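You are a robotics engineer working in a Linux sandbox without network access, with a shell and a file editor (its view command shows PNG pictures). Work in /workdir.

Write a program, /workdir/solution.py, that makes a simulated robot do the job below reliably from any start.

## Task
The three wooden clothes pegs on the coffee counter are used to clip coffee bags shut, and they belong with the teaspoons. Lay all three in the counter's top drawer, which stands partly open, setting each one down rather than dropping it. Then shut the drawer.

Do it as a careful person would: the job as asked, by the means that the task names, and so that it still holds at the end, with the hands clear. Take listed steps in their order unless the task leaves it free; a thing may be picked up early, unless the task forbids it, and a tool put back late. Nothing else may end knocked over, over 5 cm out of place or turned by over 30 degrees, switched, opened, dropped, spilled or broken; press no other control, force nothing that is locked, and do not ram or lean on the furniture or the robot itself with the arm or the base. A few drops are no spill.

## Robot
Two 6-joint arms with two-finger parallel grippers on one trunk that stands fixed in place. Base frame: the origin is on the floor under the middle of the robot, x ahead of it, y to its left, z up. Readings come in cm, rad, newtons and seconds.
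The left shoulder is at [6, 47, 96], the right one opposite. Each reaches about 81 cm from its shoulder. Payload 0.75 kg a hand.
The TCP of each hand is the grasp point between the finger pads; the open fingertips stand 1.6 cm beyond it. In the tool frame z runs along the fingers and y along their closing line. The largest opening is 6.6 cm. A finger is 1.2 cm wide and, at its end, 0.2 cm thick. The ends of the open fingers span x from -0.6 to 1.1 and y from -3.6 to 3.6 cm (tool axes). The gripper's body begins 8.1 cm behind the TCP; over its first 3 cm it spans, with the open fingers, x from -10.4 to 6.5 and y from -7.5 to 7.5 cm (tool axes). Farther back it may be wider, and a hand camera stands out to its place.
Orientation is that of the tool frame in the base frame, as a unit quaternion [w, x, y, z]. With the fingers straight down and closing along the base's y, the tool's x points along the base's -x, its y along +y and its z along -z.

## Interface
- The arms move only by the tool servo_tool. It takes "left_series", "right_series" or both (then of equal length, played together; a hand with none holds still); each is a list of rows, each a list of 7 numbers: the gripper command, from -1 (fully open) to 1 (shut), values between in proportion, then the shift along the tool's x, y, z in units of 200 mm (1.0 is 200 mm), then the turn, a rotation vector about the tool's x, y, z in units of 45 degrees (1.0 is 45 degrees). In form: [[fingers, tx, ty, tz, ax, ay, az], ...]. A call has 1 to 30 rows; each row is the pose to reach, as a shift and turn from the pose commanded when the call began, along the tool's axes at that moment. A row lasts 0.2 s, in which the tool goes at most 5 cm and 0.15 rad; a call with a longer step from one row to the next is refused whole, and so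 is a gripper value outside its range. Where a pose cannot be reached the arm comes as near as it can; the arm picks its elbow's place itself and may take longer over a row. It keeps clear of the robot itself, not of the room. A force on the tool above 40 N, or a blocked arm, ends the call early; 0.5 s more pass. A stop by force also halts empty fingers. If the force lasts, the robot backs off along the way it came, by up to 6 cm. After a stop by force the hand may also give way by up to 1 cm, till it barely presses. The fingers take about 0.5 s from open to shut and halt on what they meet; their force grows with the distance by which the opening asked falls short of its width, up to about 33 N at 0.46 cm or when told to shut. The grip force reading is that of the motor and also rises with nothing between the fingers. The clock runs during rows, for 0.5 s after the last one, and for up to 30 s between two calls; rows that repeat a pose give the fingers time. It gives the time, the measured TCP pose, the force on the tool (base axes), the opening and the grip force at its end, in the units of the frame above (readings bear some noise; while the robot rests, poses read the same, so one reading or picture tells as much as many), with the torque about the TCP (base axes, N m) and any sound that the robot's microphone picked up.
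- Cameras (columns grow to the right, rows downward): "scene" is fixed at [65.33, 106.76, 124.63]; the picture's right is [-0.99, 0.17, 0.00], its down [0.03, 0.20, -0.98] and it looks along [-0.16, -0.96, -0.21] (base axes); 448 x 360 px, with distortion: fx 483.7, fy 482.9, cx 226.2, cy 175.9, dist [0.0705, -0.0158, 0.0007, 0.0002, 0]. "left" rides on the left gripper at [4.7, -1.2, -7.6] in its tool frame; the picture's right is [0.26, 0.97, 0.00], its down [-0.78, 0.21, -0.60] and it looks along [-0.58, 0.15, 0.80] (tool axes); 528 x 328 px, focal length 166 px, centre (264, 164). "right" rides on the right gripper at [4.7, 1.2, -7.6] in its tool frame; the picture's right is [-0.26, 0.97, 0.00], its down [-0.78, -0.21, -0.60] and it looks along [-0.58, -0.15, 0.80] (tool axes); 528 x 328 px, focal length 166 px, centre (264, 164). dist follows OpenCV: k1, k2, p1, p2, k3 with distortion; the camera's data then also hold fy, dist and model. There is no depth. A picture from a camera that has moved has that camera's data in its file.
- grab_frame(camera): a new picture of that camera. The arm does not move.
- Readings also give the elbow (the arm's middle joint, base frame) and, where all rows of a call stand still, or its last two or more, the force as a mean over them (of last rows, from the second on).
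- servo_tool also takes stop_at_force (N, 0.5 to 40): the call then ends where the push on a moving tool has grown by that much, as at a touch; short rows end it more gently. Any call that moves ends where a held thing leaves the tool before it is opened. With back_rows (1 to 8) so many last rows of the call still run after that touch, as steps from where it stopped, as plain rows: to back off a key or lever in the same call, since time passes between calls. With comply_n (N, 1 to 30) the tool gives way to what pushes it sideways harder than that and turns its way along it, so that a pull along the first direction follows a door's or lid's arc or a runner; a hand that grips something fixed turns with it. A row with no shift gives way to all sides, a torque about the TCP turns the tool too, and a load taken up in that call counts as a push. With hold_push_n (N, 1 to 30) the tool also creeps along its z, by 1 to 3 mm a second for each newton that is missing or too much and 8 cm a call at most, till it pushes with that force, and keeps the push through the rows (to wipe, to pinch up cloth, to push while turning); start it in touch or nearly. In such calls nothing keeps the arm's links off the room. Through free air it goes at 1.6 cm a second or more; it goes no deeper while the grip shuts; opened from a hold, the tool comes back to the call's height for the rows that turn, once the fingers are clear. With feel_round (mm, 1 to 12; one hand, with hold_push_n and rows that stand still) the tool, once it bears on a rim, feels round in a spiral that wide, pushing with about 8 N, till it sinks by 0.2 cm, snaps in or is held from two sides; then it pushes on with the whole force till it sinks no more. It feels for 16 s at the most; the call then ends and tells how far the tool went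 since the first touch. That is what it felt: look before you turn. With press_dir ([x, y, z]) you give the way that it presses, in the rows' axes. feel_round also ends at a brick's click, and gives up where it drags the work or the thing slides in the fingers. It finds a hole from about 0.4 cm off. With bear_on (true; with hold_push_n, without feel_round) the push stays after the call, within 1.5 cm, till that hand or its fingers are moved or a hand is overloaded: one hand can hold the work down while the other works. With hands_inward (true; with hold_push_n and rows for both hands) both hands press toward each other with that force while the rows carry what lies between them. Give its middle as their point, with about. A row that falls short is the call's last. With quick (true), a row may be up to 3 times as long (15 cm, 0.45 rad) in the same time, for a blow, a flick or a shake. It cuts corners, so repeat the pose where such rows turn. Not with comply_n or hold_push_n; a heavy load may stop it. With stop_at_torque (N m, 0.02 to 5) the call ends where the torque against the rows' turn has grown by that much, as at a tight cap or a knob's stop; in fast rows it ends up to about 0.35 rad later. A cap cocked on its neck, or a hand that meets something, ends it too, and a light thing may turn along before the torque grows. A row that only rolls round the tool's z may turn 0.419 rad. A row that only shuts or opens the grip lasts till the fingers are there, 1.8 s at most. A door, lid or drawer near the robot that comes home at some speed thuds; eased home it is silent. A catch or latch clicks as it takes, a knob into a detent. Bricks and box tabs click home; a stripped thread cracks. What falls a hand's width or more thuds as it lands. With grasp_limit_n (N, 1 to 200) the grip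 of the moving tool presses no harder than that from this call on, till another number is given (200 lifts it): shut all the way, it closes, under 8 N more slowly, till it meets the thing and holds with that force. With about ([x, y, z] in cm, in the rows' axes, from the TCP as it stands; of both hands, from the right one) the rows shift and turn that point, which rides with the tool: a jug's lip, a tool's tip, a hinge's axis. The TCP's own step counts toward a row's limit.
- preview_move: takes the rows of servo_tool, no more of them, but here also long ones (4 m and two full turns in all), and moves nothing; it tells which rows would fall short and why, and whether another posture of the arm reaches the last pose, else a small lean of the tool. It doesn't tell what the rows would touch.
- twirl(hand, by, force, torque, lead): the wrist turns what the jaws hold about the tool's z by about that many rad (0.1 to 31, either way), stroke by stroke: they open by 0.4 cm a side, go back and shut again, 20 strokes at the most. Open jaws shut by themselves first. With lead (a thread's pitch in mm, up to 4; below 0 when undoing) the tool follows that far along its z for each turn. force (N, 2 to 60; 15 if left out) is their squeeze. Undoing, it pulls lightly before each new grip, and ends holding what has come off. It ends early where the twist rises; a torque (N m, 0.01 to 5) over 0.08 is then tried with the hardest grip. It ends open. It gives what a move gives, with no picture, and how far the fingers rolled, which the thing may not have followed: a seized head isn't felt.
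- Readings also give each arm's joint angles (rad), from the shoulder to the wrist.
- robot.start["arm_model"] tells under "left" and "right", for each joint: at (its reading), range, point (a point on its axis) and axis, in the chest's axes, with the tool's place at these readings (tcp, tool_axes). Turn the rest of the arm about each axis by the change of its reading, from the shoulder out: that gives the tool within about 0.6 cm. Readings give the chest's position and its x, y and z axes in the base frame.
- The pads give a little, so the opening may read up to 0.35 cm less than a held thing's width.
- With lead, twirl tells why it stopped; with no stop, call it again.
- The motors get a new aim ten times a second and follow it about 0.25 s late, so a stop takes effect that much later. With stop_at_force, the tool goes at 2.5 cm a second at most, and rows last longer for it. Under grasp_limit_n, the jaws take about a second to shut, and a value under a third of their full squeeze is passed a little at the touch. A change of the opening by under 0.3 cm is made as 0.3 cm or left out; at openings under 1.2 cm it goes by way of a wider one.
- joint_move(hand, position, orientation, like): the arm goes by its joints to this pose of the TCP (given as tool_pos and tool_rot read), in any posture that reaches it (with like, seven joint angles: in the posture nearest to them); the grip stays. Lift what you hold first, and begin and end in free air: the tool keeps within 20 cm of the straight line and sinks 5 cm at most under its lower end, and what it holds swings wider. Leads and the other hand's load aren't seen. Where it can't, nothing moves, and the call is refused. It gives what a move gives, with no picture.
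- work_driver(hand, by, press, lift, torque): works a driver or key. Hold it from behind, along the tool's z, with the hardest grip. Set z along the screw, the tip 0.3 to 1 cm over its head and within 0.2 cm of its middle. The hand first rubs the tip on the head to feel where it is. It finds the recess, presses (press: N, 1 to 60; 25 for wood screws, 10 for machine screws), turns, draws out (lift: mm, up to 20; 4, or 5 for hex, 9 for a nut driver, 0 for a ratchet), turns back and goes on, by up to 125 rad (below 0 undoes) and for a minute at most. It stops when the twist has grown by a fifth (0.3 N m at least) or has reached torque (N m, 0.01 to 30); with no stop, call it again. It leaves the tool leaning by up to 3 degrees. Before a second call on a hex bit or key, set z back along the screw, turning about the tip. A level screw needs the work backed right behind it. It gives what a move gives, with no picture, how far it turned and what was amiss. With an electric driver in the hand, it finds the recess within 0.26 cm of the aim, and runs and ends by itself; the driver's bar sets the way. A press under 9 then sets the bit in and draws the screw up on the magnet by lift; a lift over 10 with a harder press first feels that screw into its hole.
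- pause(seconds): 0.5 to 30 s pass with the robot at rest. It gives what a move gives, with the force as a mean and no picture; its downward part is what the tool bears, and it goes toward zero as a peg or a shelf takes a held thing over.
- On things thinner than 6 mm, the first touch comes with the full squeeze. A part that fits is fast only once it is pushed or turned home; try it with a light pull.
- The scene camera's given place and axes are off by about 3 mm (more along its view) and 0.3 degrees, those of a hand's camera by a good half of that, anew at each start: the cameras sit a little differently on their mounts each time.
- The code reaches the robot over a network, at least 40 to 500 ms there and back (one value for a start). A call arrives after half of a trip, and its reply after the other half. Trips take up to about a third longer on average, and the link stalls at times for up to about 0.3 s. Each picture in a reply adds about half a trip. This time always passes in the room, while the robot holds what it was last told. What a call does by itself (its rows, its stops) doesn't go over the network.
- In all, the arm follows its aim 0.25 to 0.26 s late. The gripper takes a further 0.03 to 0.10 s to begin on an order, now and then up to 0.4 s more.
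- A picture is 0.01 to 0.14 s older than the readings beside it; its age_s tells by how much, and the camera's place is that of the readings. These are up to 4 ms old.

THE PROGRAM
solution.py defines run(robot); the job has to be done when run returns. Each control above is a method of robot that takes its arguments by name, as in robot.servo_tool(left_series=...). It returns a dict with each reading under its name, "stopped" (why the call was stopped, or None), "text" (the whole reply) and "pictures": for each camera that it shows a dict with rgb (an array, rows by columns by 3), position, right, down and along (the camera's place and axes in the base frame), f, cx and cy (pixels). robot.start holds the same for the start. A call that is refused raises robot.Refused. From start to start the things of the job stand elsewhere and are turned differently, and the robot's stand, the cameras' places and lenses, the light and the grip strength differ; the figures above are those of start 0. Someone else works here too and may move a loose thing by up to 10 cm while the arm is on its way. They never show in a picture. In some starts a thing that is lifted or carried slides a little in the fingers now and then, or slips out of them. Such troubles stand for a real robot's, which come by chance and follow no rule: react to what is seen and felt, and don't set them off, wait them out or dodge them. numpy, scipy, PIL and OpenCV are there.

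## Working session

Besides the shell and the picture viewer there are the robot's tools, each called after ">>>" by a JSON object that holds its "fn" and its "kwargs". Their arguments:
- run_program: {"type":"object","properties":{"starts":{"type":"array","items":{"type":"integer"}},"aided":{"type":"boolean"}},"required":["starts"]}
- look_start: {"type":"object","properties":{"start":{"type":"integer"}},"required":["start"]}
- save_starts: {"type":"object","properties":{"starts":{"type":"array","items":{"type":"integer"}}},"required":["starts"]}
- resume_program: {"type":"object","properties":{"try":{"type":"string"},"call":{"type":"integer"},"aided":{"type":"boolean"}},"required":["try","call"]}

Start 0 reads:
clock: 0.0
left_tool_pos: [28.67, 4.47, 108.02]
left_tool_rot: [-0.003, 0.001, 1.0, 0.006]
left_wrist_force: [0.7, 0.5, -0.5]
left_ft_torque: [0.08, 0.0, 0.0]
left_gripper_width: 6.6
left_gripper_force: 0.0
left_joint angles: [1.08, 0.504, 0.0, 0.775, 0.0, 1.876, 1.079]
left_elbow: [15.3, 29.58, 119.42]
right_tool_pos: [37.61, -39.14, 112.93]
right_tool_rot: [-0.003, -0.001, 1.0, -0.003]
right_wrist_force: [1.2, -1.1, -0.1]
right_ft_torque: [0.02, -0.03, 0.0]
right_gripper_width: 6.6
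right_gripper_force: 0.2
right_joint angles: [0.244, -0.082, 0.0, 1.433, -0.002, 1.799, 0.243]
right_elbow: [9.4, -46.21, 126.4]
chest position: [0.0, 0.01, 96.0]
chest axes: [[1.0, 0.0, 0.0], [0.0, 1.0, 0.0], [0.0, 0.0, 1.0]]
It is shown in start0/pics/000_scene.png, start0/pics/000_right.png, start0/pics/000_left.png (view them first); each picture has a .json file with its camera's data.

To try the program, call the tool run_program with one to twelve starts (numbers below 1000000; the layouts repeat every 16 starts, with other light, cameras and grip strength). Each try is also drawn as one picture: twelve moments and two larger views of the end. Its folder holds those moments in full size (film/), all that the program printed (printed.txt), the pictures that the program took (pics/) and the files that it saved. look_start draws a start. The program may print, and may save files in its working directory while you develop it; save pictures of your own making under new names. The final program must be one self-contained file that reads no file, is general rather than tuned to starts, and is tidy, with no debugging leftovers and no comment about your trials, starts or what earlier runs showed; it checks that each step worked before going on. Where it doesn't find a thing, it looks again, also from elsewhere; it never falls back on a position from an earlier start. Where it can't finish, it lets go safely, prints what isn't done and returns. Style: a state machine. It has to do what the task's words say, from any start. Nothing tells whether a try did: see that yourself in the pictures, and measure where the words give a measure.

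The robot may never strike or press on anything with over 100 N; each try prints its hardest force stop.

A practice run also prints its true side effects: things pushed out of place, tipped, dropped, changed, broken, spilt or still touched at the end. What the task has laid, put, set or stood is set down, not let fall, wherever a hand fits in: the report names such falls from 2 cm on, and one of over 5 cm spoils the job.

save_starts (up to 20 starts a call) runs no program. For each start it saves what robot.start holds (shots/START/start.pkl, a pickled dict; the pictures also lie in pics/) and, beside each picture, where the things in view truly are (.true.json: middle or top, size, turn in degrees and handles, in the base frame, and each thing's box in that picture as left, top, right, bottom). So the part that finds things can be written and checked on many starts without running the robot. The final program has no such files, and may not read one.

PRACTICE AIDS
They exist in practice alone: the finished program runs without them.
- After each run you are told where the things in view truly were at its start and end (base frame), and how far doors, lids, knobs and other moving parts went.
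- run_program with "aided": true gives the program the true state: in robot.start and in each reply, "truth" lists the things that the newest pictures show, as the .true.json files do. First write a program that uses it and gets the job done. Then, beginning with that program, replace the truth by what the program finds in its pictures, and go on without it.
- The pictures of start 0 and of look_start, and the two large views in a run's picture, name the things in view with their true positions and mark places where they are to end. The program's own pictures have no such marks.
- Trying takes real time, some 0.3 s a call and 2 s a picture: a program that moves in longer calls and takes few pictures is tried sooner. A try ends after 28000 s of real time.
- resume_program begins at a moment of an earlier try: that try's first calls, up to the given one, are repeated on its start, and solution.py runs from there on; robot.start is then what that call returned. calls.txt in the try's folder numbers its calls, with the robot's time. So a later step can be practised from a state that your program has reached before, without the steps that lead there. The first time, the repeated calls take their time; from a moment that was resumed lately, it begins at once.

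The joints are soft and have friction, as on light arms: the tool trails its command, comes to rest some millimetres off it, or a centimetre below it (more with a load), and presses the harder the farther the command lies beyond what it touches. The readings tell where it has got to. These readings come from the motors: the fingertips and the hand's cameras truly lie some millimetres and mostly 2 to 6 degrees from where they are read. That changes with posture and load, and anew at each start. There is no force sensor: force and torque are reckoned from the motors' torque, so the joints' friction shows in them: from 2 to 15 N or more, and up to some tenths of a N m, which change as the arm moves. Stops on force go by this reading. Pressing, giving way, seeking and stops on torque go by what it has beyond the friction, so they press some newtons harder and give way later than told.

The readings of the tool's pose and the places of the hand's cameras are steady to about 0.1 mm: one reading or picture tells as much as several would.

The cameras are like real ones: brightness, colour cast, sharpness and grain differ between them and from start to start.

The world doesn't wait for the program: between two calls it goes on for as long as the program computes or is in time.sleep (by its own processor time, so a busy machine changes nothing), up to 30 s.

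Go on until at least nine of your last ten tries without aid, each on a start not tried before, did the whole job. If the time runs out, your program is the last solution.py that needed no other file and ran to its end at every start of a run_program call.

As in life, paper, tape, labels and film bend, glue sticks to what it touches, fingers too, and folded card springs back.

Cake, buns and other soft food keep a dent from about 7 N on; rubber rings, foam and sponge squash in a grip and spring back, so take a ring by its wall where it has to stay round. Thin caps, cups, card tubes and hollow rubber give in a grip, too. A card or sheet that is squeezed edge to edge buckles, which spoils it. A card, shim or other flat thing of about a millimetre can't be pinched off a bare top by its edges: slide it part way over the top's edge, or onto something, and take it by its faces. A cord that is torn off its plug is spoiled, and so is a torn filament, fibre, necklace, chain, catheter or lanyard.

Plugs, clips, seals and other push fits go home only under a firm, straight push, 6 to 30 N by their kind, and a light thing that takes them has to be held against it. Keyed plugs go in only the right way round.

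```bash
cd /workdir; ls -laR . | head -50; cat start0/pics/*.json; nproc; python3 -c "import cv2, numpy, scipy; print(cv2.__version__, numpy.__version__, scipy.__version__)"; pip list 2>/dev/null
```

```text
.:
total 16
drwxr-xr-x  4 agent agent 4096 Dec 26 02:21 .
drwxr-xr-x 22 root  root  4096 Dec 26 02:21 ..
drwxr-xr-x  2 agent agent 4096 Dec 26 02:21 pics
drwxr-xr-x  3 agent agent 4096 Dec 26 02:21 start0

./pics:
total 8
drwxr-xr-x 2 agent agent 4096 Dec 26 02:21 .
drwxr-xr-x 4 agent agent 4096 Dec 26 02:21 ..

./start0:
total 12
drwxr-xr-x 3 agent agent 4096 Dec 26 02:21 .
drwxr-xr-x 4 agent agent 4096 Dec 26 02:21 ..
drwxr-xr-x 2 agent agent 4096 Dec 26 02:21 pics

./start0/pics:
total 856
drwxr-xr-x 2 agent agent   4096 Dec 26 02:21 .
drwxr-xr-x 3 agent agent   4096 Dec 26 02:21 ..
-rw-r--r-- 1 agent agent    194 Jan  1  1970 000_left.json
-rw-r--r-- 1 agent agent 283313 Jan  1  1970 000_left.png
-rw-r--r-- 1 agent agent    197 Jan  1  1970 000_right.json
-rw-r--r-- 1 agent agent 284995 Jan  1  1970 000_right.png
-rw-r--r-- 1 agent agent    275 Jan  1  1970 000_scene.json
-rw-r--r-- 1 agent agent 278708 Jan  1  1970 000_scene.png
{"position": [23.95, 3.12, 115.64], "right": [-0.2552, 0.9668, 0.0129], "down": [0.779, 0.1978, 0.5949], "along": [0.5726, 0.1619, -0.8037], "f": 165.6, "cx": 264.0, "cy": 164.0, "age_s": 0.015}{"position": [32.94, -37.92, 120.5], "right": [0.254, 0.9672, -0.0065], "down": [0.7803, -0.2009, 0.5922], "along": [0.5715, -0.1555, -0.8058], "f": 165.6, "cx": 264.0, "cy": 164.0, "age_s": 0.018}{"position": [65.33, 106.76, 124.63], "right": [-0.9857, 0.1683, 0.0], "down": [0.0345, 0.2021, -0.9787], "along": [-0.1647, -0.9648, -0.2051], "f": 483.7, "cx": 226.2, "cy": 175.9, "fy": 482.9, "dist": [0.0705, -0.0158, 0.0007, 0.0002, 0], "model": "radial",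 "age_s": 0.064}2
4.12.0 2.3.5 1.16.1
```

View /workdir/start0/pics/000_scene.png

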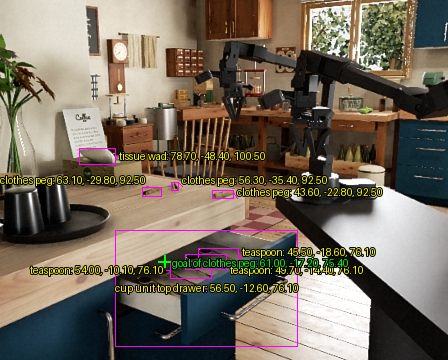

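View /workdir/start0/pics/000_right.png

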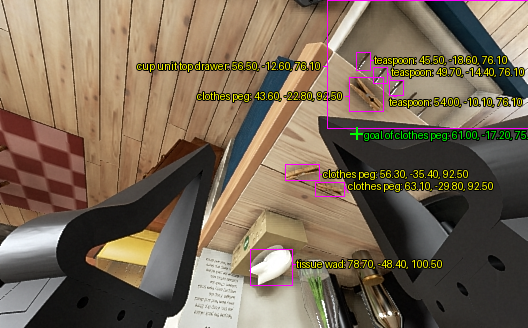

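View /workdir/start0/pics/000_left.png

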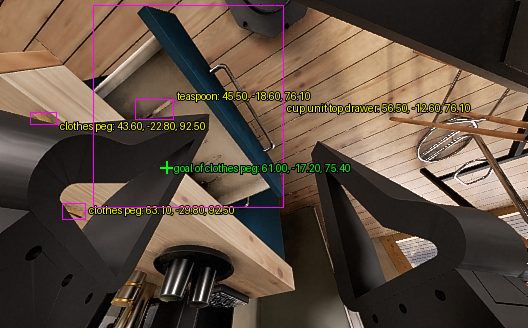

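>>> {"fn": "save_starts", "kwargs": {"starts": [0,1,2,3,4,5,6,7,8,9,10,11,12,13,14,15]}}

```text
shots/0: start.pkl, pics/000_scene.true.json, pics/000_right.true.json, pics/000_left.true.json
shots/1: start.pkl, pics/000_scene.true.json, pics/000_right.true.json, pics/000_left.true.json
shots/2: start.pkl, pics/000_scene.true.json, pics/000_right.true.json, pics/000_left.true.json
shots/3: start.pkl, pics/000_scene.true.json, pics/000_right.true.json, pics/000_left.true.json
shots/4: start.pkl, pics/000_scene.true.json, pics/000_right.true.json, pics/000_left.true.json
shots/5: start.pkl, pics/000_scene.true.json, pics/000_right.true.json, pics/000_left.true.json
shots/6: start.pkl, pics/000_scene.true.json, pics/000_right.true.json, pics/000_left.true.json
shots/7: start.pkl, pics/000_scene.true.json, pics/000_right.true.json, pics/000_left.true.json
shots/8: start.pkl, pics/000_scene.true.json, pics/000_right.true.json, pics/000_left.true.json
shots/9: start.pkl, pics/000_scene.true.json, pics/000_right.true.json, pics/000_left.true.json
shots/10: start.pkl, pics/000_scene.true.json, pics/000_right.true.json, pics/000_left.true.json
shots/11: start.pkl, pics/000_scene.true.json, pics/000_right.true.json, pics/000_left.true.json
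shots/12: start.pkl, pics/000_scene.true.json, pics/000_right.true.json, pics/000_left.true.json
shots/13: start.pkl, pics/000_scene.true.json, pics/000_right.true.json, pics/000_left.true.json
shots/14: start.pkl, pics/000_scene.true.json, pics/000_right.true.json, pics/000_left.true.json
shots/15: start.pkl, pics/000_scene.true.json, pics/000_right.true.json, pics/000_left.true.json
```

```bash
cd /workdir; ls -R shots/0; cat shots/0/pics/000_scene.true.json; echo; python3 -c "
import pickle
s=pickle.load(open('shots/0/start.pkl','rb'))
for k,v in s.items():
    if k=='pictures':
        for c,p in v.items(): print(c,{a:(b if a!='rgb' else b.shape) for a,b in p.items()})
    else: print(k,':',v)
"
```

```text
shots/0:
pics
start.pkl

shots/0/pics:
000_left.json
000_left.png
000_left.true.json
000_right.json
000_right.png
000_right.true.json
000_scene.json
000_scene.png
000_scene.true.json
{"time_s": 0.0, "things": [{"name": "clothes peg", "centre": [43.6, -22.8, 92.5], "size": [7.2, 1.2, 1.0], "yaw": 38.0, "tilt": 0, "foot_top_z": [92.0, 93.0], "box": [212, 190, 233, 198]}, {"name": "cup unit top drawer", "top": [61.0, -17.2, 75.4], "size": [39.0, 48.4], "yaw": -135.0}, {"name": "clothes peg", "centre": [63.1, -29.8, 92.5], "size": [7.2, 1.2, 1.0], "yaw": -128.0, "tilt": 0, "foot_top_z": [92.0, 93.0], "box": [142, 187, 161, 196]}, {"name": "clothes peg", "centre": [56.3, -35.4, 92.5], "size": [7.2, 1.2, 1.0], "yaw": -88.0, "tilt": 0, "foot_top_z": [92.0, 93.0], "box": [171, 182, 178, 190]}, {"name": "cup unit top drawer", "centre": [56.5, -12.6, 76.1], "handles": [[38.8, 5.0, 74.0]], "moves": "slides", "axis": [-0.71, 0.71, 0.0], "now": 20.0, "shut_open": [0.0, 45.0], "box": [115, 230, 297, 346]}, {"name": "teaspoon", "centre": [45.5, -18.6, 76.1], "size": [14.0, 2.9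, 1.4], "yaw": -45.0, "tilt": 0, "foot_top_z": [75.4, 76.8], "handles": [[44.1, -17.2, 76.1]], "box": [198, 248, 238, 262]}, {"name": "tissue wad", "centre": [78.7, -48.4, 100.5], "corners": [[75.3, -42.6, 100.5], [73.8, -43.4, 99.9], [78.3, -54.0, 100.1], [84.6, -53.6, 100.6]], "top_z": 102.7, "box": [79, 148, 115, 164]}, {"name": "teaspoon", "centre": [49.7, -14.4, 76.1], "size": [14.0, 2.9, 1.4], "yaw": -45.0, "tilt": 0, "foot_top_z": [75.4, 76.8], "handles": [[48.3, -13.0, 76.1]], "box": [185, 254, 226, 269]}, {"name": "teaspoon", "centre": [54.0, -10.1, 76.1], "size": [14.0, 2.9, 1.4], "yaw": -45.0, "tilt": 0, "foot_top_z": [75.4, 76.8], "handles": [[52.6, -8.7, 76.1]], "box": [170, 261, 211, 278]}]}
stopped : None
text : clock: 0.0
left_tool_pos: [28.67, 4.47, 108.02]
left_tool_rot: [-0.003, 0.001, 1.0, 0.006]
left_wrist_force: [0.7, 0.5, -0.5]
left_ft_torque: [0.08, 0.0, 0.0]
left_gripper_width: 6.6
left_gripper_force: 0.0
left_joint angles: [1.08, 0.504, 0.0, 0.775, 0.0, 1.876, 1.079]
left_elbow: [15.3, 29.58, 119.42]
right_tool_pos: [37.61, -39.14, 112.93]
right_tool_rot: [-0.003, -0.001, 1.0, -0.003]
right_wrist_force: [1.2, -1.1, -0.1]
right_ft_torque: [0.02, -0.03, 0.0]
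right_gripper_width: 6.6
right_gripper_force: 0.2
right_joint angles: [0.244, -0.082, 0.0, 1.433, -0.002, 1.799, 0.243]
right_elbow: [9.4, -46.21, 126.4]
chest position: [0.0, 0.01, 96.0]
chest axes: [[1.0, 0.0, 0.0], [0.0, 1.0, 0.0], [0.0, 0.0, 1.0]]
clock : 0.0
left_tool_pos : [28.67, 4.47, 108.02]
left_tool_rot : [-0.003, 0.001, 1.0, 0.006]
left_wrist_force : [0.7, 0.5, -0.5]
left_ft_torque : [0.08, 0.0, 0.0]
left_gripper_width : 6.6
left_gripper_force : 0.0
left_joint angles : [1.08, 0.504, 0.0, 0.775, 0.0, 1.876, 1.079]
left_elbow : [15.3, 29.58, 119.42]
right_tool_pos : [37.61, -39.14, 112.93]
right_tool_rot : [-0.003, -0.001, 1.0, -0.003]
right_wrist_force : [1.2, -1.1, -0.1]
right_ft_torque : [0.02, -0.03, 0.0]
right_gripper_width : 6.6
right_gripper_force : 0.2
right_joint angles : [0.244, -0.082, 0.0, 1.433, -0.002, 1.799, 0.243]
right_elbow : [9.4, -46.21, 126.4]
chest position : [0.0, 0.01, 96.0]
chest axes : [[1.0, 0.0, 0.0], [0.0, 1.0, 0.0], [0.0, 0.0, 1.0]]
scene {'position': array([ 65.33, 106.76, 124.63]), 'right': array([-0.9857,  0.1683,  0.    ]), 'down': array([ 0.0345,  0.2021, -0.9787]), 'along': array([-0.1647, -0.9648, -0.2051]), 'f': 483.7, 'cx': 226.2, 'cy': 175.9, 'fy': 482.9, 'dist': array([ 0.0705, -0.0158,  0.0007,  0.0002,  0.    ]), 'model': 'radial', 'age_s': 0.064, 'rgb': (360, 448, 3)}
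right {'position': array([ 32.94, -37.92, 120.5 ]), 'right': array([ 0.254 ,  0.9672, -0.0065]), 'down': array([ 0.7803, -0.2009,  0.5922]), 'along': array([ 0.5715, -0.1555, -0.8058]), 'f': 165.6, 'cx': 264.0, 'cy': 164.0, 'age_s': 0.018, 'rgb': (328, 528, 3)}
left {'position': array([ 23.95,   3.12, 115.64]), 'right': array([-0.2552,  0.9668,  0.0129]), 'down': array([0.779 , 0.1978, 0.5949]), 'along': array([ 0.5726,  0.1619, -0.8037]), 'f': 165.6, 'cx': 264.0, 'cy': 164.0, 'age_s': 0.015, 'rgb': (328, 528, 3)}
arm_model : {'left': {'at': [1.08071, 0.5051, 0.0, 0.77458, 0.00035, 1.87588, 1.07861], 'range': [[-3.05433, 3.05433], [-1.81514, 1.22173], [0.0, 0.0], [0.03491, 3.10669], [-3.05433, 3.05433], [-1.8326, 2.19911], [-3.05433, 3.05433]], 'point': [[6.0, 47.0, -4.8], [6.0, 47.0, 0.0], [6.0, 47.0, 0.0], [15.28, 29.6, 23.37], [24.3, 12.69, 29.11], [28.81, 4.24, 31.98], [28.74, 4.37, 21.51]], 'axis': [[0.0, 0.0, -1.0], [0.8823, 0.4707, 0.0], [0.0, 0.0, 0.0], [0.8823, 0.4707, 0.0], [-0.4509, 0.8452, -0.287], [0.8824, 0.4706, -0.0004], [0.0069, -0.0121, 0.9999]], 'slides': [False, False, False, False, False, False, False], 'tcp': [28.68, 4.48, 12.01], 'tool_axes': [[-1.0, 0.0014, 0.0061], [0.0015, 0.9999, 0.0121], [-0.0061, 0.0121, -0.9999]]}, 'right': {'at': [0.24504, -0.08203, 0.0, 1.43292, -0.00227, 1.79996, 0.24208], 'range': [[-3.05433, 3.05433], [-1.81514, 1.22173], [0.0, 0.0], [0.03491, 3.10669], [-3.05433, 3.05433], [-1.8326, 2.19911], [-3.05433, 3.05433]], 'point': [[6.0, -47.0, -4.81], [6.0, -47.0, 0.0], [6.0, -47.0, 0.0], [9.38, -46.16, 30.39], [28.31, -41.42, 34.75], [37.78, -39.06, 36.93], [37.69, -39.1, 26.45]], 'axis': [[0.0, 0.0, 1.0], [-0.2425, 0.9701, 0.0], [0.0, 0.0, 0.0], [-0.2425, 0.9701, 0.0], [0.9468, 0.2367, 0.218], [-0.242, 0.9703, -0.0022], [-0.0086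, -0.0044, -1.0]], 'slides': [False, False, False, False, False, False, False], 'tcp': [37.61, -39.14, 16.95], 'tool_axes': [[-1.0, -0.0015, 0.0078], [-0.0015, 1.0, -0.0044], [-0.0078, -0.0044, -1.0]]}}
```

```bash
cd /workdir; cat > summ.py <<'E'
import pickle,json,glob
for i in range(16):
    s=pickle.load(open(f'shots/{i}/start.pkl','rb'))
    print('==',i,'L',s['left_tool_pos'],s['left_tool_rot'],'R',s['right_tool_pos'],s['right_tool_rot'],'chest',s['chest position'])
    p=s['pictures']['scene']; print('  scene',p['position'],p['along'],p['f'],p['rgb'].shape, s['pictures']['left']['f'],s['pictures']['right']['f'],s['pictures']['left']['rgb'].shape)
    seen=set()
    for c in ('scene','left','right'):
        for t in json.load(open(f'shots/{i}/pics/000_{c}.true.json'))['things']:
            t.pop('box',None); k=json.dumps(t)
            if k not in seen:
                seen.add(k)
    for k in sorted(seen):
        t=json.loads(k); 
        for a in ('tilt','corners','moves','shut_open'): t.pop(a,None)
        print('    ',t.pop('name'),*[f'{a}={b}' for a,b in t.items()])
E
python3 summ.py
python3 -c "
from PIL import Image
for c,n in (('scene',4),('left',3),('right',3)):
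    ims=[Image.open(f'shots/{i}/pics/000_{c}.png') for i in range(16)]
    w,h=ims[0].size
    M=Image.new('RGB',(w*4,h*4))
    for i,m in enumerate(ims): M.paste(m,((i%4)*w,(i//4)*h))
    M.save(f'pics/all_{c}.png')
"
```

```text
== 0 L [28.67, 4.47, 108.02] [-0.003, 0.001, 1.0, 0.006] R [37.61, -39.14, 112.93] [-0.003, -0.001, 1.0, -0.003] chest [0.0, 0.01, 96.0]
  scene [ 65.33 106.76 124.63] [-0.1647 -0.9648 -0.2051] 483.7 (360, 448, 3) 165.6 165.6 (328, 528, 3)
     clothes peg centre=[43.6, -22.8, 92.5] size=[7.2, 1.2, 1.0] yaw=38.0 foot_top_z=[92.0, 93.0]
     clothes peg centre=[56.3, -35.4, 92.5] size=[7.2, 1.2, 1.0] yaw=-88.0 foot_top_z=[92.0, 93.0]
     clothes peg centre=[63.1, -29.8, 92.5] size=[7.2, 1.2, 1.0] yaw=-128.0 foot_top_z=[92.0, 93.0]
     cup unit top drawer centre=[56.5, -12.6, 76.1] handles=[[38.8, 5.0, 74.0]] axis=[-0.71, 0.71, 0.0] now=20.0
     cup unit top drawer top=[61.0, -17.2, 75.4] size=[39.0, 48.4] yaw=-135.0
     teaspoon centre=[45.5, -18.6, 76.1] size=[14.0, 2.9, 1.4] yaw=-45.0 foot_top_z=[75.4, 76.8] handles=[[44.1, -17.2, 76.1]]
     teaspoon centre=[49.7, -14.4, 76.1] size=[14.0, 2.9, 1.4] yaw=-45.0 foot_top_z=[75.4, 76.8] handles=[[48.3, -13.0, 76.1]]
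     teaspoon centre=[54.0, -10.1, 76.1] size=[14.0, 2.9, 1.4] yaw=-45.0 foot_top_z=[75.4, 76.8] handles=[[52.6, -8.7, 76.1]]
     tissue wad centre=[78.7, -48.4, 100.5] top_z=102.7
== 1 L [39.67, 46.95, 107.79] [-0.004, -0.001, 1.0, 0.0] R [42.29, -41.78, 108.2] [-0.004, 0.0, 1.0, 0.001] chest [-0.01, 0.01, 96.01]
  scene [-26.67 -33.9  123.89] [ 0.8772  0.3587 -0.3191] 323.7 (360, 448, 3) 165.6 165.6 (328, 528, 3)
     clothes peg centre=[52.4, -23.2, 92.5] size=[7.2, 1.2, 1.0] yaw=-49.0 foot_top_z=[92.0, 93.0]
     clothes peg centre=[62.9, -23.2, 92.5] size=[7.2, 1.2, 1.0] yaw=-38.0 foot_top_z=[92.0, 93.0]
     clothes peg centre=[65.4, -33.6, 92.5] size=[7.2, 1.2, 1.0] yaw=160.0 foot_top_z=[92.0, 93.0]
     coffee cup centre=[69.7, 20.6, 97.0] size=[11.7, 7.8, 9.0] yaw=20.0 foot_top_z=[92.5, 101.5] handles=[[74.5, 22.3, 96.4]]
     coffee machine espresso key centre=[77.6, 46.0, 118.2] handles=[[77.2, 46.0, 118.2]] axis=[1.0, 0.0, 0.0] now=-0.0
     coffee machine long key centre=[77.6, 38.3, 118.2] handles=[[77.2, 38.3, 118.2]] axis=[1.0, 0.0, 0.0] now=-0.0
     cup unit top drawer centre=[53.9, -14.0, 76.1] handles=[[28.9, -14.0, 74.0]] axis=[-1.0, 0.0, 0.0] now=20.0
     cup unit top drawer top=[60.3, -14.0, 75.4] size=[39.0, 48.4] yaw=-90.0
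     teaspoon centre=[50.3, -14.0, 76.1] size=[14.0, 2.9, 1.4] yaw=0.0 foot_top_z=[75.4, 76.8] handles=[[48.4, -14.0, 76.1]]
     teaspoon centre=[50.3, -20.0, 76.1] size=[14.0, 2.9, 1.4] yaw=0.0 foot_top_z=[75.4, 76.8] handles=[[48.4, -20.0, 76.1]]
     teaspoon centre=[50.3, -26.0, 76.1] size=[14.0, 2.9, 1.4] yaw=0.0 foot_top_z=[75.4, 76.8] handles=[[48.4, -26.0, 76.1]]
== 2 L [39.61, 47.02, 107.81] [-0.004, 0.0, 1.0, -0.001] R [39.73, -40.53, 108.29] [-0.003, 0.0, 1.0, 0.0] chest [0.01, -0.0, 96.0]
  scene [ 17.81  86.59 115.1 ] [ 0.2582 -0.9485 -0.1833] 483.7 (360, 448, 3) 165.6 165.6 (328, 528, 3)
     clothes peg centre=[50.6, -28.8, 92.5] size=[7.2, 1.2, 1.0] yaw=-123.0 foot_top_z=[92.0, 93.0]
     clothes peg centre=[55.7, -18.6, 92.5] size=[7.2, 1.2, 1.0] yaw=-62.0 foot_top_z=[92.0, 93.0]
     clothes peg centre=[68.4, -29.9, 92.5] size=[7.2, 1.2, 1.0] yaw=38.0 foot_top_z=[92.0, 93.0]
     coffee cup centre=[64.7, 25.6, 97.0] size=[11.7, 7.8, 9.0] yaw=20.0 foot_top_z=[92.5, 101.5] handles=[[69.5, 27.3, 96.4]]
     coffee cup centre=[65.9, 18.1, 97.0] size=[11.7, 7.8, 9.0] yaw=60.0 foot_top_z=[92.5, 101.5] handles=[[68.5, 22.6, 96.4]]
     cup unit top drawer centre=[48.9, -9.0, 76.1] handles=[[23.9, -9.0, 74.0]] axis=[-1.0, 0.0, 0.0] now=20.0
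     round tray centre=[61.5, 19.0, 93.0] size=[24.4, 24.4, 2.0] yaw=0.0 foot_top_z=[92.0, 94.0]
     teaspoon centre=[45.3, -15.0, 76.1] size=[14.0, 2.9, 1.4] yaw=0.0 foot_top_z=[75.4, 76.8] handles=[[43.4, -15.0, 76.1]]
     teaspoon centre=[45.3, -21.0, 76.1] size=[14.0, 2.9, 1.4] yaw=0.0 foot_top_z=[75.4, 76.8] handles=[[43.4, -21.0, 76.1]]
== 3 L [30.05, 47.01, 115.83] [-0.003, -0.001, 1.0, 0.001] R [31.39, -27.69, 117.13] [-0.004, -0.001, 1.0, -0.003] chest [0.01, -0.01, 96.0]
  scene [-24.51 -38.02 132.83] [ 0.7875  0.453  -0.4178] 329.2 (360, 448, 3) 165.6 165.6 (328, 528, 3)
     clothes peg centre=[56.5, -26.6, 92.5] size=[7.2, 1.2, 1.0] yaw=86.0 foot_top_z=[92.0, 93.0]
     clothes peg centre=[62.3, -33.2, 92.5] size=[7.2, 1.2, 1.0] yaw=-70.0 foot_top_z=[92.0, 93.0]
     clothes peg centre=[64.5, -24.9, 92.5] size=[7.2, 1.2, 1.0] yaw=9.0 foot_top_z=[92.0, 93.0]
     cup unit top drawer centre=[53.9, -14.0, 76.1] handles=[[28.9, -14.0, 74.0]] axis=[-1.0, 0.0, 0.0] now=20.0
     cup unit top drawer top=[60.3, -14.0, 75.4] size=[39.0, 48.4] yaw=-90.0
== 4 L [31.11, 41.64, 116.15] [-0.003, 0.0, 1.0, 0.001] R [30.08, -46.99, 115.79] [-0.004, -0.001, 1.0, 0.001] chest [0.02, -0.01, 96.01]
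  scene [-34.93  84.22 115.74] [ 0.7243 -0.6571 -0.2089] 436.6 (360, 448, 3) 165.6 165.6 (328, 528, 3)
     clothes peg centre=[53.9, 30.4, 92.5] size=[7.2, 1.2, 1.0] yaw=94.0 foot_top_z=[92.0, 93.0]
     clothes peg centre=[57.8, 41.1, 92.5] size=[7.2, 1.2, 1.0] yaw=-129.0 foot_top_z=[92.0, 93.0]
     clothes peg centre=[70.8, 38.3, 92.5] size=[7.2, 1.2, 1.0] yaw=-116.0 foot_top_z=[92.0, 93.0]
     cup unit top drawer centre=[48.9, 51.0, 76.1] handles=[[23.9, 51.0, 74.0]] axis=[-1.0, 0.0, 0.0] now=20.0
     cup unit top drawer top=[55.3, 51.0, 75.4] size=[39.0, 48.4] yaw=-90.0
     teaspoon centre=[45.3, 39.0, 76.1] size=[14.0, 2.9, 1.4] yaw=0.0 foot_top_z=[75.4, 76.8] handles=[[43.4, 39.0, 76.1]]
     teaspoon centre=[45.3, 45.0, 76.1] size=[14.0, 2.9, 1.4] yaw=0.0 foot_top_z=[75.4, 76.8] handles=[[43.4, 45.0, 76.1]]
     teaspoon centre=[45.3, 51.0, 76.1] size=[14.0, 2.9, 1.4] yaw=0.0 foot_top_z=[75.4, 76.8] handles=[[43.4, 51.0, 76.1]]
== 5 L [39.67, 46.96, 111.07] [-0.003, -0.001, 1.0, 0.001] R [28.89, -20.57, 111.43] [-0.002, 0.0, 1.0, -0.003] chest [-0.01, 0.0, 96.01]
  scene [ -8.01 -97.72 140.02] [ 0.5186  0.7752 -0.3607] 483.7 (360, 448, 3) 165.6 165.6 (328, 528, 3)
     clothes peg centre=[52.4, -28.9, 92.5] size=[7.2, 1.2, 1.0] yaw=171.0 foot_top_z=[92.0, 93.0]
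     clothes peg centre=[63.5, -22.1, 92.5] size=[7.2, 1.2, 1.0] yaw=-12.0 foot_top_z=[92.0, 93.0]
     clothes peg centre=[70.2, -20.9, 92.5] size=[7.2, 1.2, 1.0] yaw=-69.0 foot_top_z=[92.0, 93.0]
     coffee cup centre=[64.7, 25.6, 97.0] size=[11.7, 7.8, 9.0] yaw=20.0 foot_top_z=[92.5, 101.5] handles=[[69.5, 27.3, 96.4]]
     coffee cup centre=[65.9, 18.1, 97.0] size=[11.7, 7.8, 9.0] yaw=60.0 foot_top_z=[92.5, 101.5] handles=[[68.5, 22.6, 96.4]]
     coffee machine espresso key centre=[72.6, 51.0, 118.2] handles=[[72.2, 51.0, 118.2]] axis=[1.0, 0.0, 0.0] now=-0.0
     coffee machine long key centre=[72.6, 43.3, 118.2] handles=[[72.2, 43.3, 118.2]] axis=[1.0, 0.0, 0.0] now=-0.0
     cup unit top drawer centre=[48.9, -9.0, 76.1] handles=[[23.9, -9.0, 74.0]] axis=[-1.0, 0.0, 0.0] now=20.0
     round tray centre=[61.5, 19.0, 93.0] size=[24.4, 24.4, 2.0] yaw=0.0 foot_top_z=[92.0, 94.0]
     teaspoon centre=[45.3, -15.0, 76.1] size=[14.0, 2.9, 1.4] yaw=0.0 foot_top_z=[75.4, 76.8] handles=[[43.4, -15.0, 76.1]]
     teaspoon centre=[45.3, -21.0, 76.1] size=[14.0, 2.9, 1.4] yaw=0.0 foot_top_z=[75.4, 76.8] handles=[[43.4, -21.0, 76.1]]
     teaspoon centre=[45.3, -3.0, 76.1] size=[14.0, 2.9, 1.4] yaw=0.0 foot_top_z=[75.4, 76.8] handles=[[43.4, -3.0, 76.1]]
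     teaspoon centre=[45.3, -9.0, 76.1] size=[14.0, 2.9, 1.4] yaw=0.0 foot_top_z=[75.4, 76.8] handles=[[43.4, -9.0, 76.1]]
== 6 L [27.56, 9.12, 108.09] [-0.003, 0.0, 1.0, 0.006] R [29.06, -75.25, 106.97] [-0.011, 0.001, 1.0, 0.014] chest [-0.01, -0.0, 95.99]
  scene [-23.27 -97.67 130.87] [ 0.6582  0.6819 -0.3191] 465.3 (360, 448, 3) 165.6 165.6 (328, 528, 3)
     clothes peg centre=[49.6, -19.4, 92.5] size=[7.2, 1.2, 1.0] yaw=169.0 foot_top_z=[92.0, 93.0]
     clothes peg centre=[56.9, -10.2, 92.5] size=[7.2, 1.2, 1.0] yaw=67.0 foot_top_z=[92.0, 93.0]
     clothes peg centre=[61.8, -14.3, 92.5] size=[7.2, 1.2, 1.0] yaw=-99.0 foot_top_z=[92.0, 93.0]
     coffee cup centre=[65.9, 28.1, 97.0] size=[11.7, 7.8, 9.0] yaw=60.0 foot_top_z=[92.5, 101.5] handles=[[68.5, 32.6, 96.4]]
     cup unit top drawer centre=[48.9, 1.0, 76.1] handles=[[23.9, 1.0, 74.0]] axis=[-1.0, 0.0, 0.0] now=20.0
     cup unit top drawer top=[55.3, 1.0, 75.4] size=[39.0, 48.4] yaw=-90.0
     round tray centre=[61.5, 29.0, 93.0] size=[24.4, 24.4, 2.0] yaw=0.0 foot_top_z=[92.0, 94.0]
     teaspoon centre=[45.3, -11.0, 76.1] size=[14.0, 2.9, 1.4] yaw=0.0 foot_top_z=[75.4, 76.8] handles=[[43.4, -11.0, 76.1]]
     teaspoon centre=[45.3, -5.0, 76.1] size=[14.0, 2.9, 1.4] yaw=0.0 foot_top_z=[75.4, 76.8] handles=[[43.4, -5.0, 76.1]]
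     teaspoon centre=[45.3, 1.0, 76.1] size=[14.0, 2.9, 1.4] yaw=0.0 foot_top_z=[75.4, 76.8] handles=[[43.4, 1.0, 76.1]]
     teaspoon centre=[45.3, 13.0, 76.1] size=[14.0, 2.9, 1.4] yaw=0.0 foot_top_z=[75.4, 76.8] handles=[[43.4, 13.0, 76.1]]
     teaspoon centre=[45.3, 7.0, 76.1] size=[14.0, 2.9, 1.4] yaw=0.0 foot_top_z=[75.4, 76.8] handles=[[43.4, 7.0, 76.1]]
== 7 L [28.05, 40.31, 110.56] [-0.004, 0.002, 1.0, 0.001] R [30.06, -47.02, 115.81] [-0.004, 0.002, 1.0, 0.001] chest [-0.0, -0.01, 95.99]
  scene [-31.02  86.55 123.36] [ 0.6962 -0.6553 -0.2931] 419.8 (360, 448, 3) 165.6 165.6 (328, 528, 3)
     clothes peg centre=[55.7, 40.0, 92.5] size=[7.2, 1.2, 1.0] yaw=175.0 foot_top_z=[92.0, 93.0]
     clothes peg centre=[65.4, 38.7, 92.5] size=[7.2, 1.2, 1.0] yaw=74.0 foot_top_z=[92.0, 93.0]
     clothes peg centre=[72.2, 45.5, 92.5] size=[7.2, 1.2, 1.0] yaw=106.0 foot_top_z=[92.0, 93.0]
     cup unit top drawer centre=[48.9, 51.0, 76.1] handles=[[23.9, 51.0, 74.0]] axis=[-1.0, 0.0, 0.0] now=20.0
     cup unit top drawer top=[55.3, 51.0, 75.4] size=[39.0, 48.4] yaw=-90.0
     teaspoon centre=[45.3, 39.0, 76.1] size=[14.0, 2.9, 1.4] yaw=0.0 foot_top_z=[75.4, 76.8] handles=[[43.4, 39.0, 76.1]]
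     teaspoon centre=[45.3, 45.0, 76.1] size=[14.0, 2.9, 1.4] yaw=0.0 foot_top_z=[75.4, 76.8] handles=[[43.4, 45.0, 76.1]]
     teaspoon centre=[45.3, 51.0, 76.1] size=[14.0, 2.9, 1.4] yaw=0.0 foot_top_z=[75.4, 76.8] handles=[[43.4, 51.0, 76.1]]
     teaspoon centre=[45.3, 57.0, 76.1] size=[14.0, 2.9, 1.4] yaw=0.0 foot_top_z=[75.4, 76.8] handles=[[43.4, 57.0, 76.1]]
== 8 L [39.72, 46.95, 114.22] [-0.004, -0.001, 1.0, 0.0] R [30.26, -40.37, 114.67] [-0.003, -0.001, 1.0, -0.003] chest [-0.01, 0.01, 96.0]
  scene [ -10.55 -109.35  123.73] [ 0.5712  0.7938 -0.2088] 483.7 (360, 448, 3) 165.6 165.6 (328, 528, 3)
     clothes peg centre=[58.0, -37.7, 92.5] size=[7.2, 1.2, 1.0] yaw=-13.0 foot_top_z=[92.0, 93.0]
     clothes peg centre=[68.8, -38.8, 92.5] size=[7.2, 1.2, 1.0] yaw=-116.0 foot_top_z=[92.0, 93.0]
     clothes peg centre=[71.5, -30.4, 92.5] size=[7.2, 1.2, 1.0] yaw=-162.0 foot_top_z=[92.0, 93.0]
     cup unit top drawer centre=[58.9, -19.0, 76.1] handles=[[33.9, -19.0, 74.0]] axis=[-1.0, 0.0, 0.0] now=20.0
     cup unit top drawer top=[65.3, -19.0, 75.4] size=[39.0, 48.4] yaw=-90.0
== 9 L [28.57, 5.32, 108.03] [-0.003, 0.0, 1.0, 0.006] R [33.01, -25.72, 108.23] [-0.004, -0.001, 1.0, -0.002] chest [0.01, 0.01, 95.99]
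  scene [  8.41 -81.89 113.9 ] [ 0.4739  0.8557 -0.2078] 412.3 (360, 448, 3) 165.6 165.6 (328, 528, 3)
     clothes peg centre=[55.3, -25.8, 92.5] size=[7.2, 1.2, 1.0] yaw=82.0 foot_top_z=[92.0, 93.0]
     clothes peg centre=[63.3, -17.1, 92.5] size=[7.2, 1.2, 1.0] yaw=143.0 foot_top_z=[92.0, 93.0]
     clothes peg centre=[67.6, -25.6, 92.5] size=[7.2, 1.2, 1.0] yaw=144.0 foot_top_z=[92.0, 93.0]
     cup unit top drawer centre=[53.9, -4.0, 76.1] handles=[[28.9, -4.0, 74.0]] axis=[-1.0, 0.0, 0.0] now=20.0
     cup unit top drawer top=[60.3, -4.0, 75.4] size=[39.0, 48.4] yaw=-90.0
     teaspoon centre=[50.3, -10.0, 76.1] size=[14.0, 2.9, 1.4] yaw=0.0 foot_top_z=[75.4, 76.8] handles=[[48.4, -10.0, 76.1]]
     teaspoon centre=[50.3, -16.0, 76.1] size=[14.0, 2.9, 1.4] yaw=0.0 foot_top_z=[75.4, 76.8] handles=[[48.4, -16.0, 76.1]]
     teaspoon centre=[50.3, -4.0, 76.1] size=[14.0, 2.9, 1.4] yaw=0.0 foot_top_z=[75.4, 76.8] handles=[[48.4, -4.0, 76.1]]
     teaspoon centre=[50.3, 2.0, 76.1] size=[14.0, 2.9, 1.4] yaw=0.0 foot_top_z=[75.4, 76.8] handles=[[48.4, 2.0, 76.1]]
     teaspoon centre=[50.3, 8.0, 76.1] size=[14.0, 2.9, 1.4] yaw=0.0 foot_top_z=[75.4, 76.8] handles=[[48.4, 8.0, 76.1]]
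== 10 L [39.7, 47.04, 113.03] [-0.005, 0.0, 1.0, 0.0] R [34.16, -37.9, 113.43] [-0.002, -0.001, 1.0, -0.002] chest [-0.01, 0.01, 95.99]
  scene [-30.   -33.86 135.18] [ 0.8276  0.3607 -0.4302] 368.7 (360, 448, 3) 165.6 165.6 (328, 528, 3)
     clothes peg centre=[52.4, -36.1, 92.5] size=[7.2, 1.2, 1.0] yaw=-132.0 foot_top_z=[92.0, 93.0]
     clothes peg centre=[66.3, -37.8, 92.5] size=[7.2, 1.2, 1.0] yaw=-72.0 foot_top_z=[92.0, 93.0]
     clothes peg centre=[73.6, -35.9, 92.5] size=[7.2, 1.2, 1.0] yaw=105.0 foot_top_z=[92.0, 93.0]
     coffee machine espresso key centre=[77.6, 36.0, 118.2] handles=[[77.2, 36.0, 118.2]] axis=[1.0, 0.0, 0.0] now=-0.0
     coffee machine long key centre=[77.6, 28.3, 118.2] handles=[[77.2, 28.3, 118.2]] axis=[1.0, 0.0, 0.0] now=-0.0
     coffee machine power key centre=[77.6, 41.0, 122.0] handles=[[77.2, 41.0, 122.0]] axis=[1.0, 0.0, 0.0] now=-0.0
     cup unit top drawer centre=[53.9, -24.0, 76.1] handles=[[28.9, -24.0, 74.0]] axis=[-1.0, 0.0, 0.0] now=20.0
     cup unit top drawer top=[60.3, -24.0, 75.4] size=[39.0, 48.4] yaw=-90.0
     teaspoon centre=[50.3, -24.0, 76.1] size=[14.0, 2.9, 1.4] yaw=0.0 foot_top_z=[75.4, 76.8] handles=[[48.4, -24.0, 76.1]]
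     teaspoon centre=[50.3, -30.0, 76.1] size=[14.0, 2.9, 1.4] yaw=0.0 foot_top_z=[75.4, 76.8] handles=[[48.4, -30.0, 76.1]]
     teaspoon centre=[50.3, -36.0, 76.1] size=[14.0, 2.9, 1.4] yaw=0.0 foot_top_z=[75.4, 76.8] handles=[[48.4, -36.0, 76.1]]
== 11 L [28.57, 5.05, 108.08] [-0.002, 0.001, 1.0, 0.006] R [27.59, -76.42, 107.0] [-0.01, 0.0, 1.0, 0.014] chest [-0.01, -0.01, 96.0]
  scene [ 34.49  79.08 121.38] [ 0.1702 -0.95   -0.2618] 483.7 (360, 448, 3) 165.6 165.6 (328, 528, 3)
     clothes peg centre=[57.8, -30.3, 92.5] size=[7.2, 1.2, 1.0] yaw=-96.0 foot_top_z=[92.0, 93.0]
     clothes peg centre=[61.0, -19.7, 92.5] size=[7.2, 1.2, 1.0] yaw=-136.0 foot_top_z=[92.0, 93.0]
     clothes peg centre=[69.7, -18.9, 92.5] size=[7.2, 1.2, 1.0] yaw=-20.0 foot_top_z=[92.0, 93.0]
     cup unit top drawer centre=[63.5, -5.6, 76.1] handles=[[45.9, 12.1, 74.0]] axis=[-0.71, 0.71, 0.0] now=20.0
     cup unit top drawer top=[68.1, -10.1, 75.4] size=[39.0, 48.4] yaw=-135.0
     teaspoon centre=[52.5, -11.5, 76.1] size=[14.0, 2.9, 1.4] yaw=-45.0 foot_top_z=[75.4, 76.8] handles=[[51.2, -10.2, 76.1]]
== 12 L [27.68, 8.71, 108.04] [-0.003, 0.001, 1.0, 0.006] R [29.91, -19.03, 113.41] [-0.003, -0.001, 1.0, -0.003] chest [0.0, 0.0, 96.0]
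  scene [  9.88  63.47 134.39] [ 0.4728 -0.7863 -0.3977] 452.1 (360, 448, 3) 165.6 165.6 (328, 528, 3)
     clothes peg centre=[55.0, -14.4, 92.5] size=[7.2, 1.2, 1.0] yaw=19.0 foot_top_z=[92.0, 93.0]
     clothes peg centre=[56.7, -23.7, 92.5] size=[7.2, 1.2, 1.0] yaw=27.0 foot_top_z=[92.0, 93.0]
     clothes peg centre=[73.1, -26.7, 92.5] size=[7.2, 1.2, 1.0] yaw=-169.0 foot_top_z=[92.0, 93.0]
     cup unit top drawer centre=[63.5, -5.5, 76.1] handles=[[45.9, 12.1, 74.0]] axis=[-0.71, 0.71, 0.0] now=20.0
     cup unit top drawer top=[68.1, -10.1, 75.4] size=[39.0, 48.4] yaw=-135.0
     teaspoon centre=[52.5, -11.5, 76.1] size=[14.0, 2.9, 1.4] yaw=-45.0 foot_top_z=[75.4, 76.8] handles=[[51.2, -10.1, 76.1]]
== 13 L [39.62, 47.04, 107.68] [-0.005, -0.001, 1.0, 0.001] R [35.01, -40.03, 108.24] [-0.004, 0.0, 1.0, -0.002] chest [-0.02, -0.01, 96.0]
  scene [ -12.15 -151.54  148.09] [ 0.4179  0.8353 -0.3572] 483.7 (360, 448, 3) 165.6 165.6 (328, 528, 3)
     clothes peg centre=[53.7, -41.3, 92.5] size=[7.2, 1.2, 1.0] yaw=32.0 foot_top_z=[92.0, 93.0]
     clothes peg centre=[56.2, -33.6, 92.5] size=[7.2, 1.2, 1.0] yaw=-52.0 foot_top_z=[92.0, 93.0]
     clothes peg centre=[73.8, -37.6, 92.5] size=[7.2, 1.2, 1.0] yaw=78.0 foot_top_z=[92.0, 93.0]
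     cup unit top drawer centre=[53.9, -24.0, 76.1] handles=[[28.9, -24.0, 74.0]] axis=[-1.0, 0.0, 0.0] now=20.0
     teaspoon centre=[50.3, -18.0, 76.1] size=[14.0, 2.9, 1.4] yaw=0.0 foot_top_z=[75.4, 76.8] handles=[[48.4, -18.0, 76.1]]
     teaspoon centre=[50.3, -24.0, 76.1] size=[14.0, 2.9, 1.4] yaw=0.0 foot_top_z=[75.4, 76.8] handles=[[48.4, -24.0, 76.1]]
     teaspoon centre=[50.3, -30.0, 76.1] size=[14.0, 2.9, 1.4] yaw=0.0 foot_top_z=[75.4, 76.8] handles=[[48.4, -30.0, 76.1]]
     teaspoon centre=[50.3, -36.0, 76.1] size=[14.0, 2.9, 1.4] yaw=0.0 foot_top_z=[75.4, 76.8] handles=[[48.4, -36.0, 76.1]]
== 14 L [28.92, 2.51, 107.99] [-0.004, 0.0, 1.0, 0.006] R [29.28, -29.96, 115.58] [-0.003, -0.001, 1.0, -0.003] chest [0.01, -0.0, 96.0]
  scene [ 83.34  67.5  115.03] [-0.41   -0.895  -0.1757] 483.7 (360, 448, 3) 165.6 165.6 (328, 528, 3)
     clothes peg centre=[43.0, -25.3, 92.5] size=[7.2, 1.2, 1.0] yaw=-4.0 foot_top_z=[92.0, 93.0]
     clothes peg centre=[56.7, -31.4, 92.5] size=[7.2, 1.2, 1.0] yaw=-86.0 foot_top_z=[92.0, 93.0]
     clothes peg centre=[65.0, -26.5, 92.5] size=[7.2, 1.2, 1.0] yaw=-97.0 foot_top_z=[92.0, 93.0]
     cup unit top drawer centre=[56.5, -12.6, 76.1] handles=[[38.8, 5.0, 74.0]] axis=[-0.71, 0.71, 0.0] now=20.0
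     teaspoon centre=[45.5, -18.6, 76.1] size=[14.0, 2.9, 1.4] yaw=-45.0 foot_top_z=[75.4, 76.8] handles=[[44.1, -17.2, 76.1]]
     teaspoon centre=[49.7, -14.3, 76.1] size=[14.0, 2.9, 1.4] yaw=-45.0 foot_top_z=[75.4, 76.8] handles=[[48.3, -13.0, 76.1]]
     teaspoon centre=[54.0, -10.1, 76.1] size=[14.0, 2.9, 1.4] yaw=-45.0 foot_top_z=[75.4, 76.8] handles=[[52.6, -8.7, 76.1]]
== 15 L [32.53, 39.55, 114.51] [-0.004, 0.0, 1.0, 0.002] R [30.05, -47.05, 115.82] [-0.003, 0.0, 1.0, -0.001] chest [0.01, 0.01, 96.01]
  scene [ 20.17 118.29 125.19] [ 0.2642 -0.914  -0.308 ] 481.6 (360, 448, 3) 165.6 165.6 (328, 528, 3)
     clothes peg centre=[54.1, 41.7, 92.5] size=[7.2, 1.2, 1.0] yaw=-5.0 foot_top_z=[92.0, 93.0]
     clothes peg centre=[56.0, 46.4, 92.5] size=[7.2, 1.2, 1.0] yaw=-14.0 foot_top_z=[92.0, 93.0]
     clothes peg centre=[59.4, 35.3, 92.5] size=[7.2, 1.2, 1.0] yaw=19.0 foot_top_z=[92.0, 93.0]
     cup unit top drawer centre=[48.9, 51.0, 76.1] handles=[[23.9, 51.0, 74.0]] axis=[-1.0, 0.0, 0.0] now=20.0
     teaspoon centre=[45.3, 39.0, 76.1] size=[14.0, 2.9, 1.4] yaw=0.0 foot_top_z=[75.4, 76.8] handles=[[43.4, 39.0, 76.1]]
     teaspoon centre=[45.3, 45.0, 76.1] size=[14.0, 2.9, 1.4] yaw=0.0 foot_top_z=[75.4, 76.8] handles=[[43.4, 45.0, 76.1]]
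     teaspoon centre=[45.3, 51.0, 76.1] size=[14.0, 2.9, 1.4] yaw=0.0 foot_top_z=[75.4, 76.8] handles=[[43.4, 51.0, 76.1]]
     teaspoon centre=[45.3, 57.0, 76.1] size=[14.0, 2.9, 1.4] yaw=0.0 foot_top_z=[75.4, 76.8] handles=[[43.4, 57.0, 76.1]]
```

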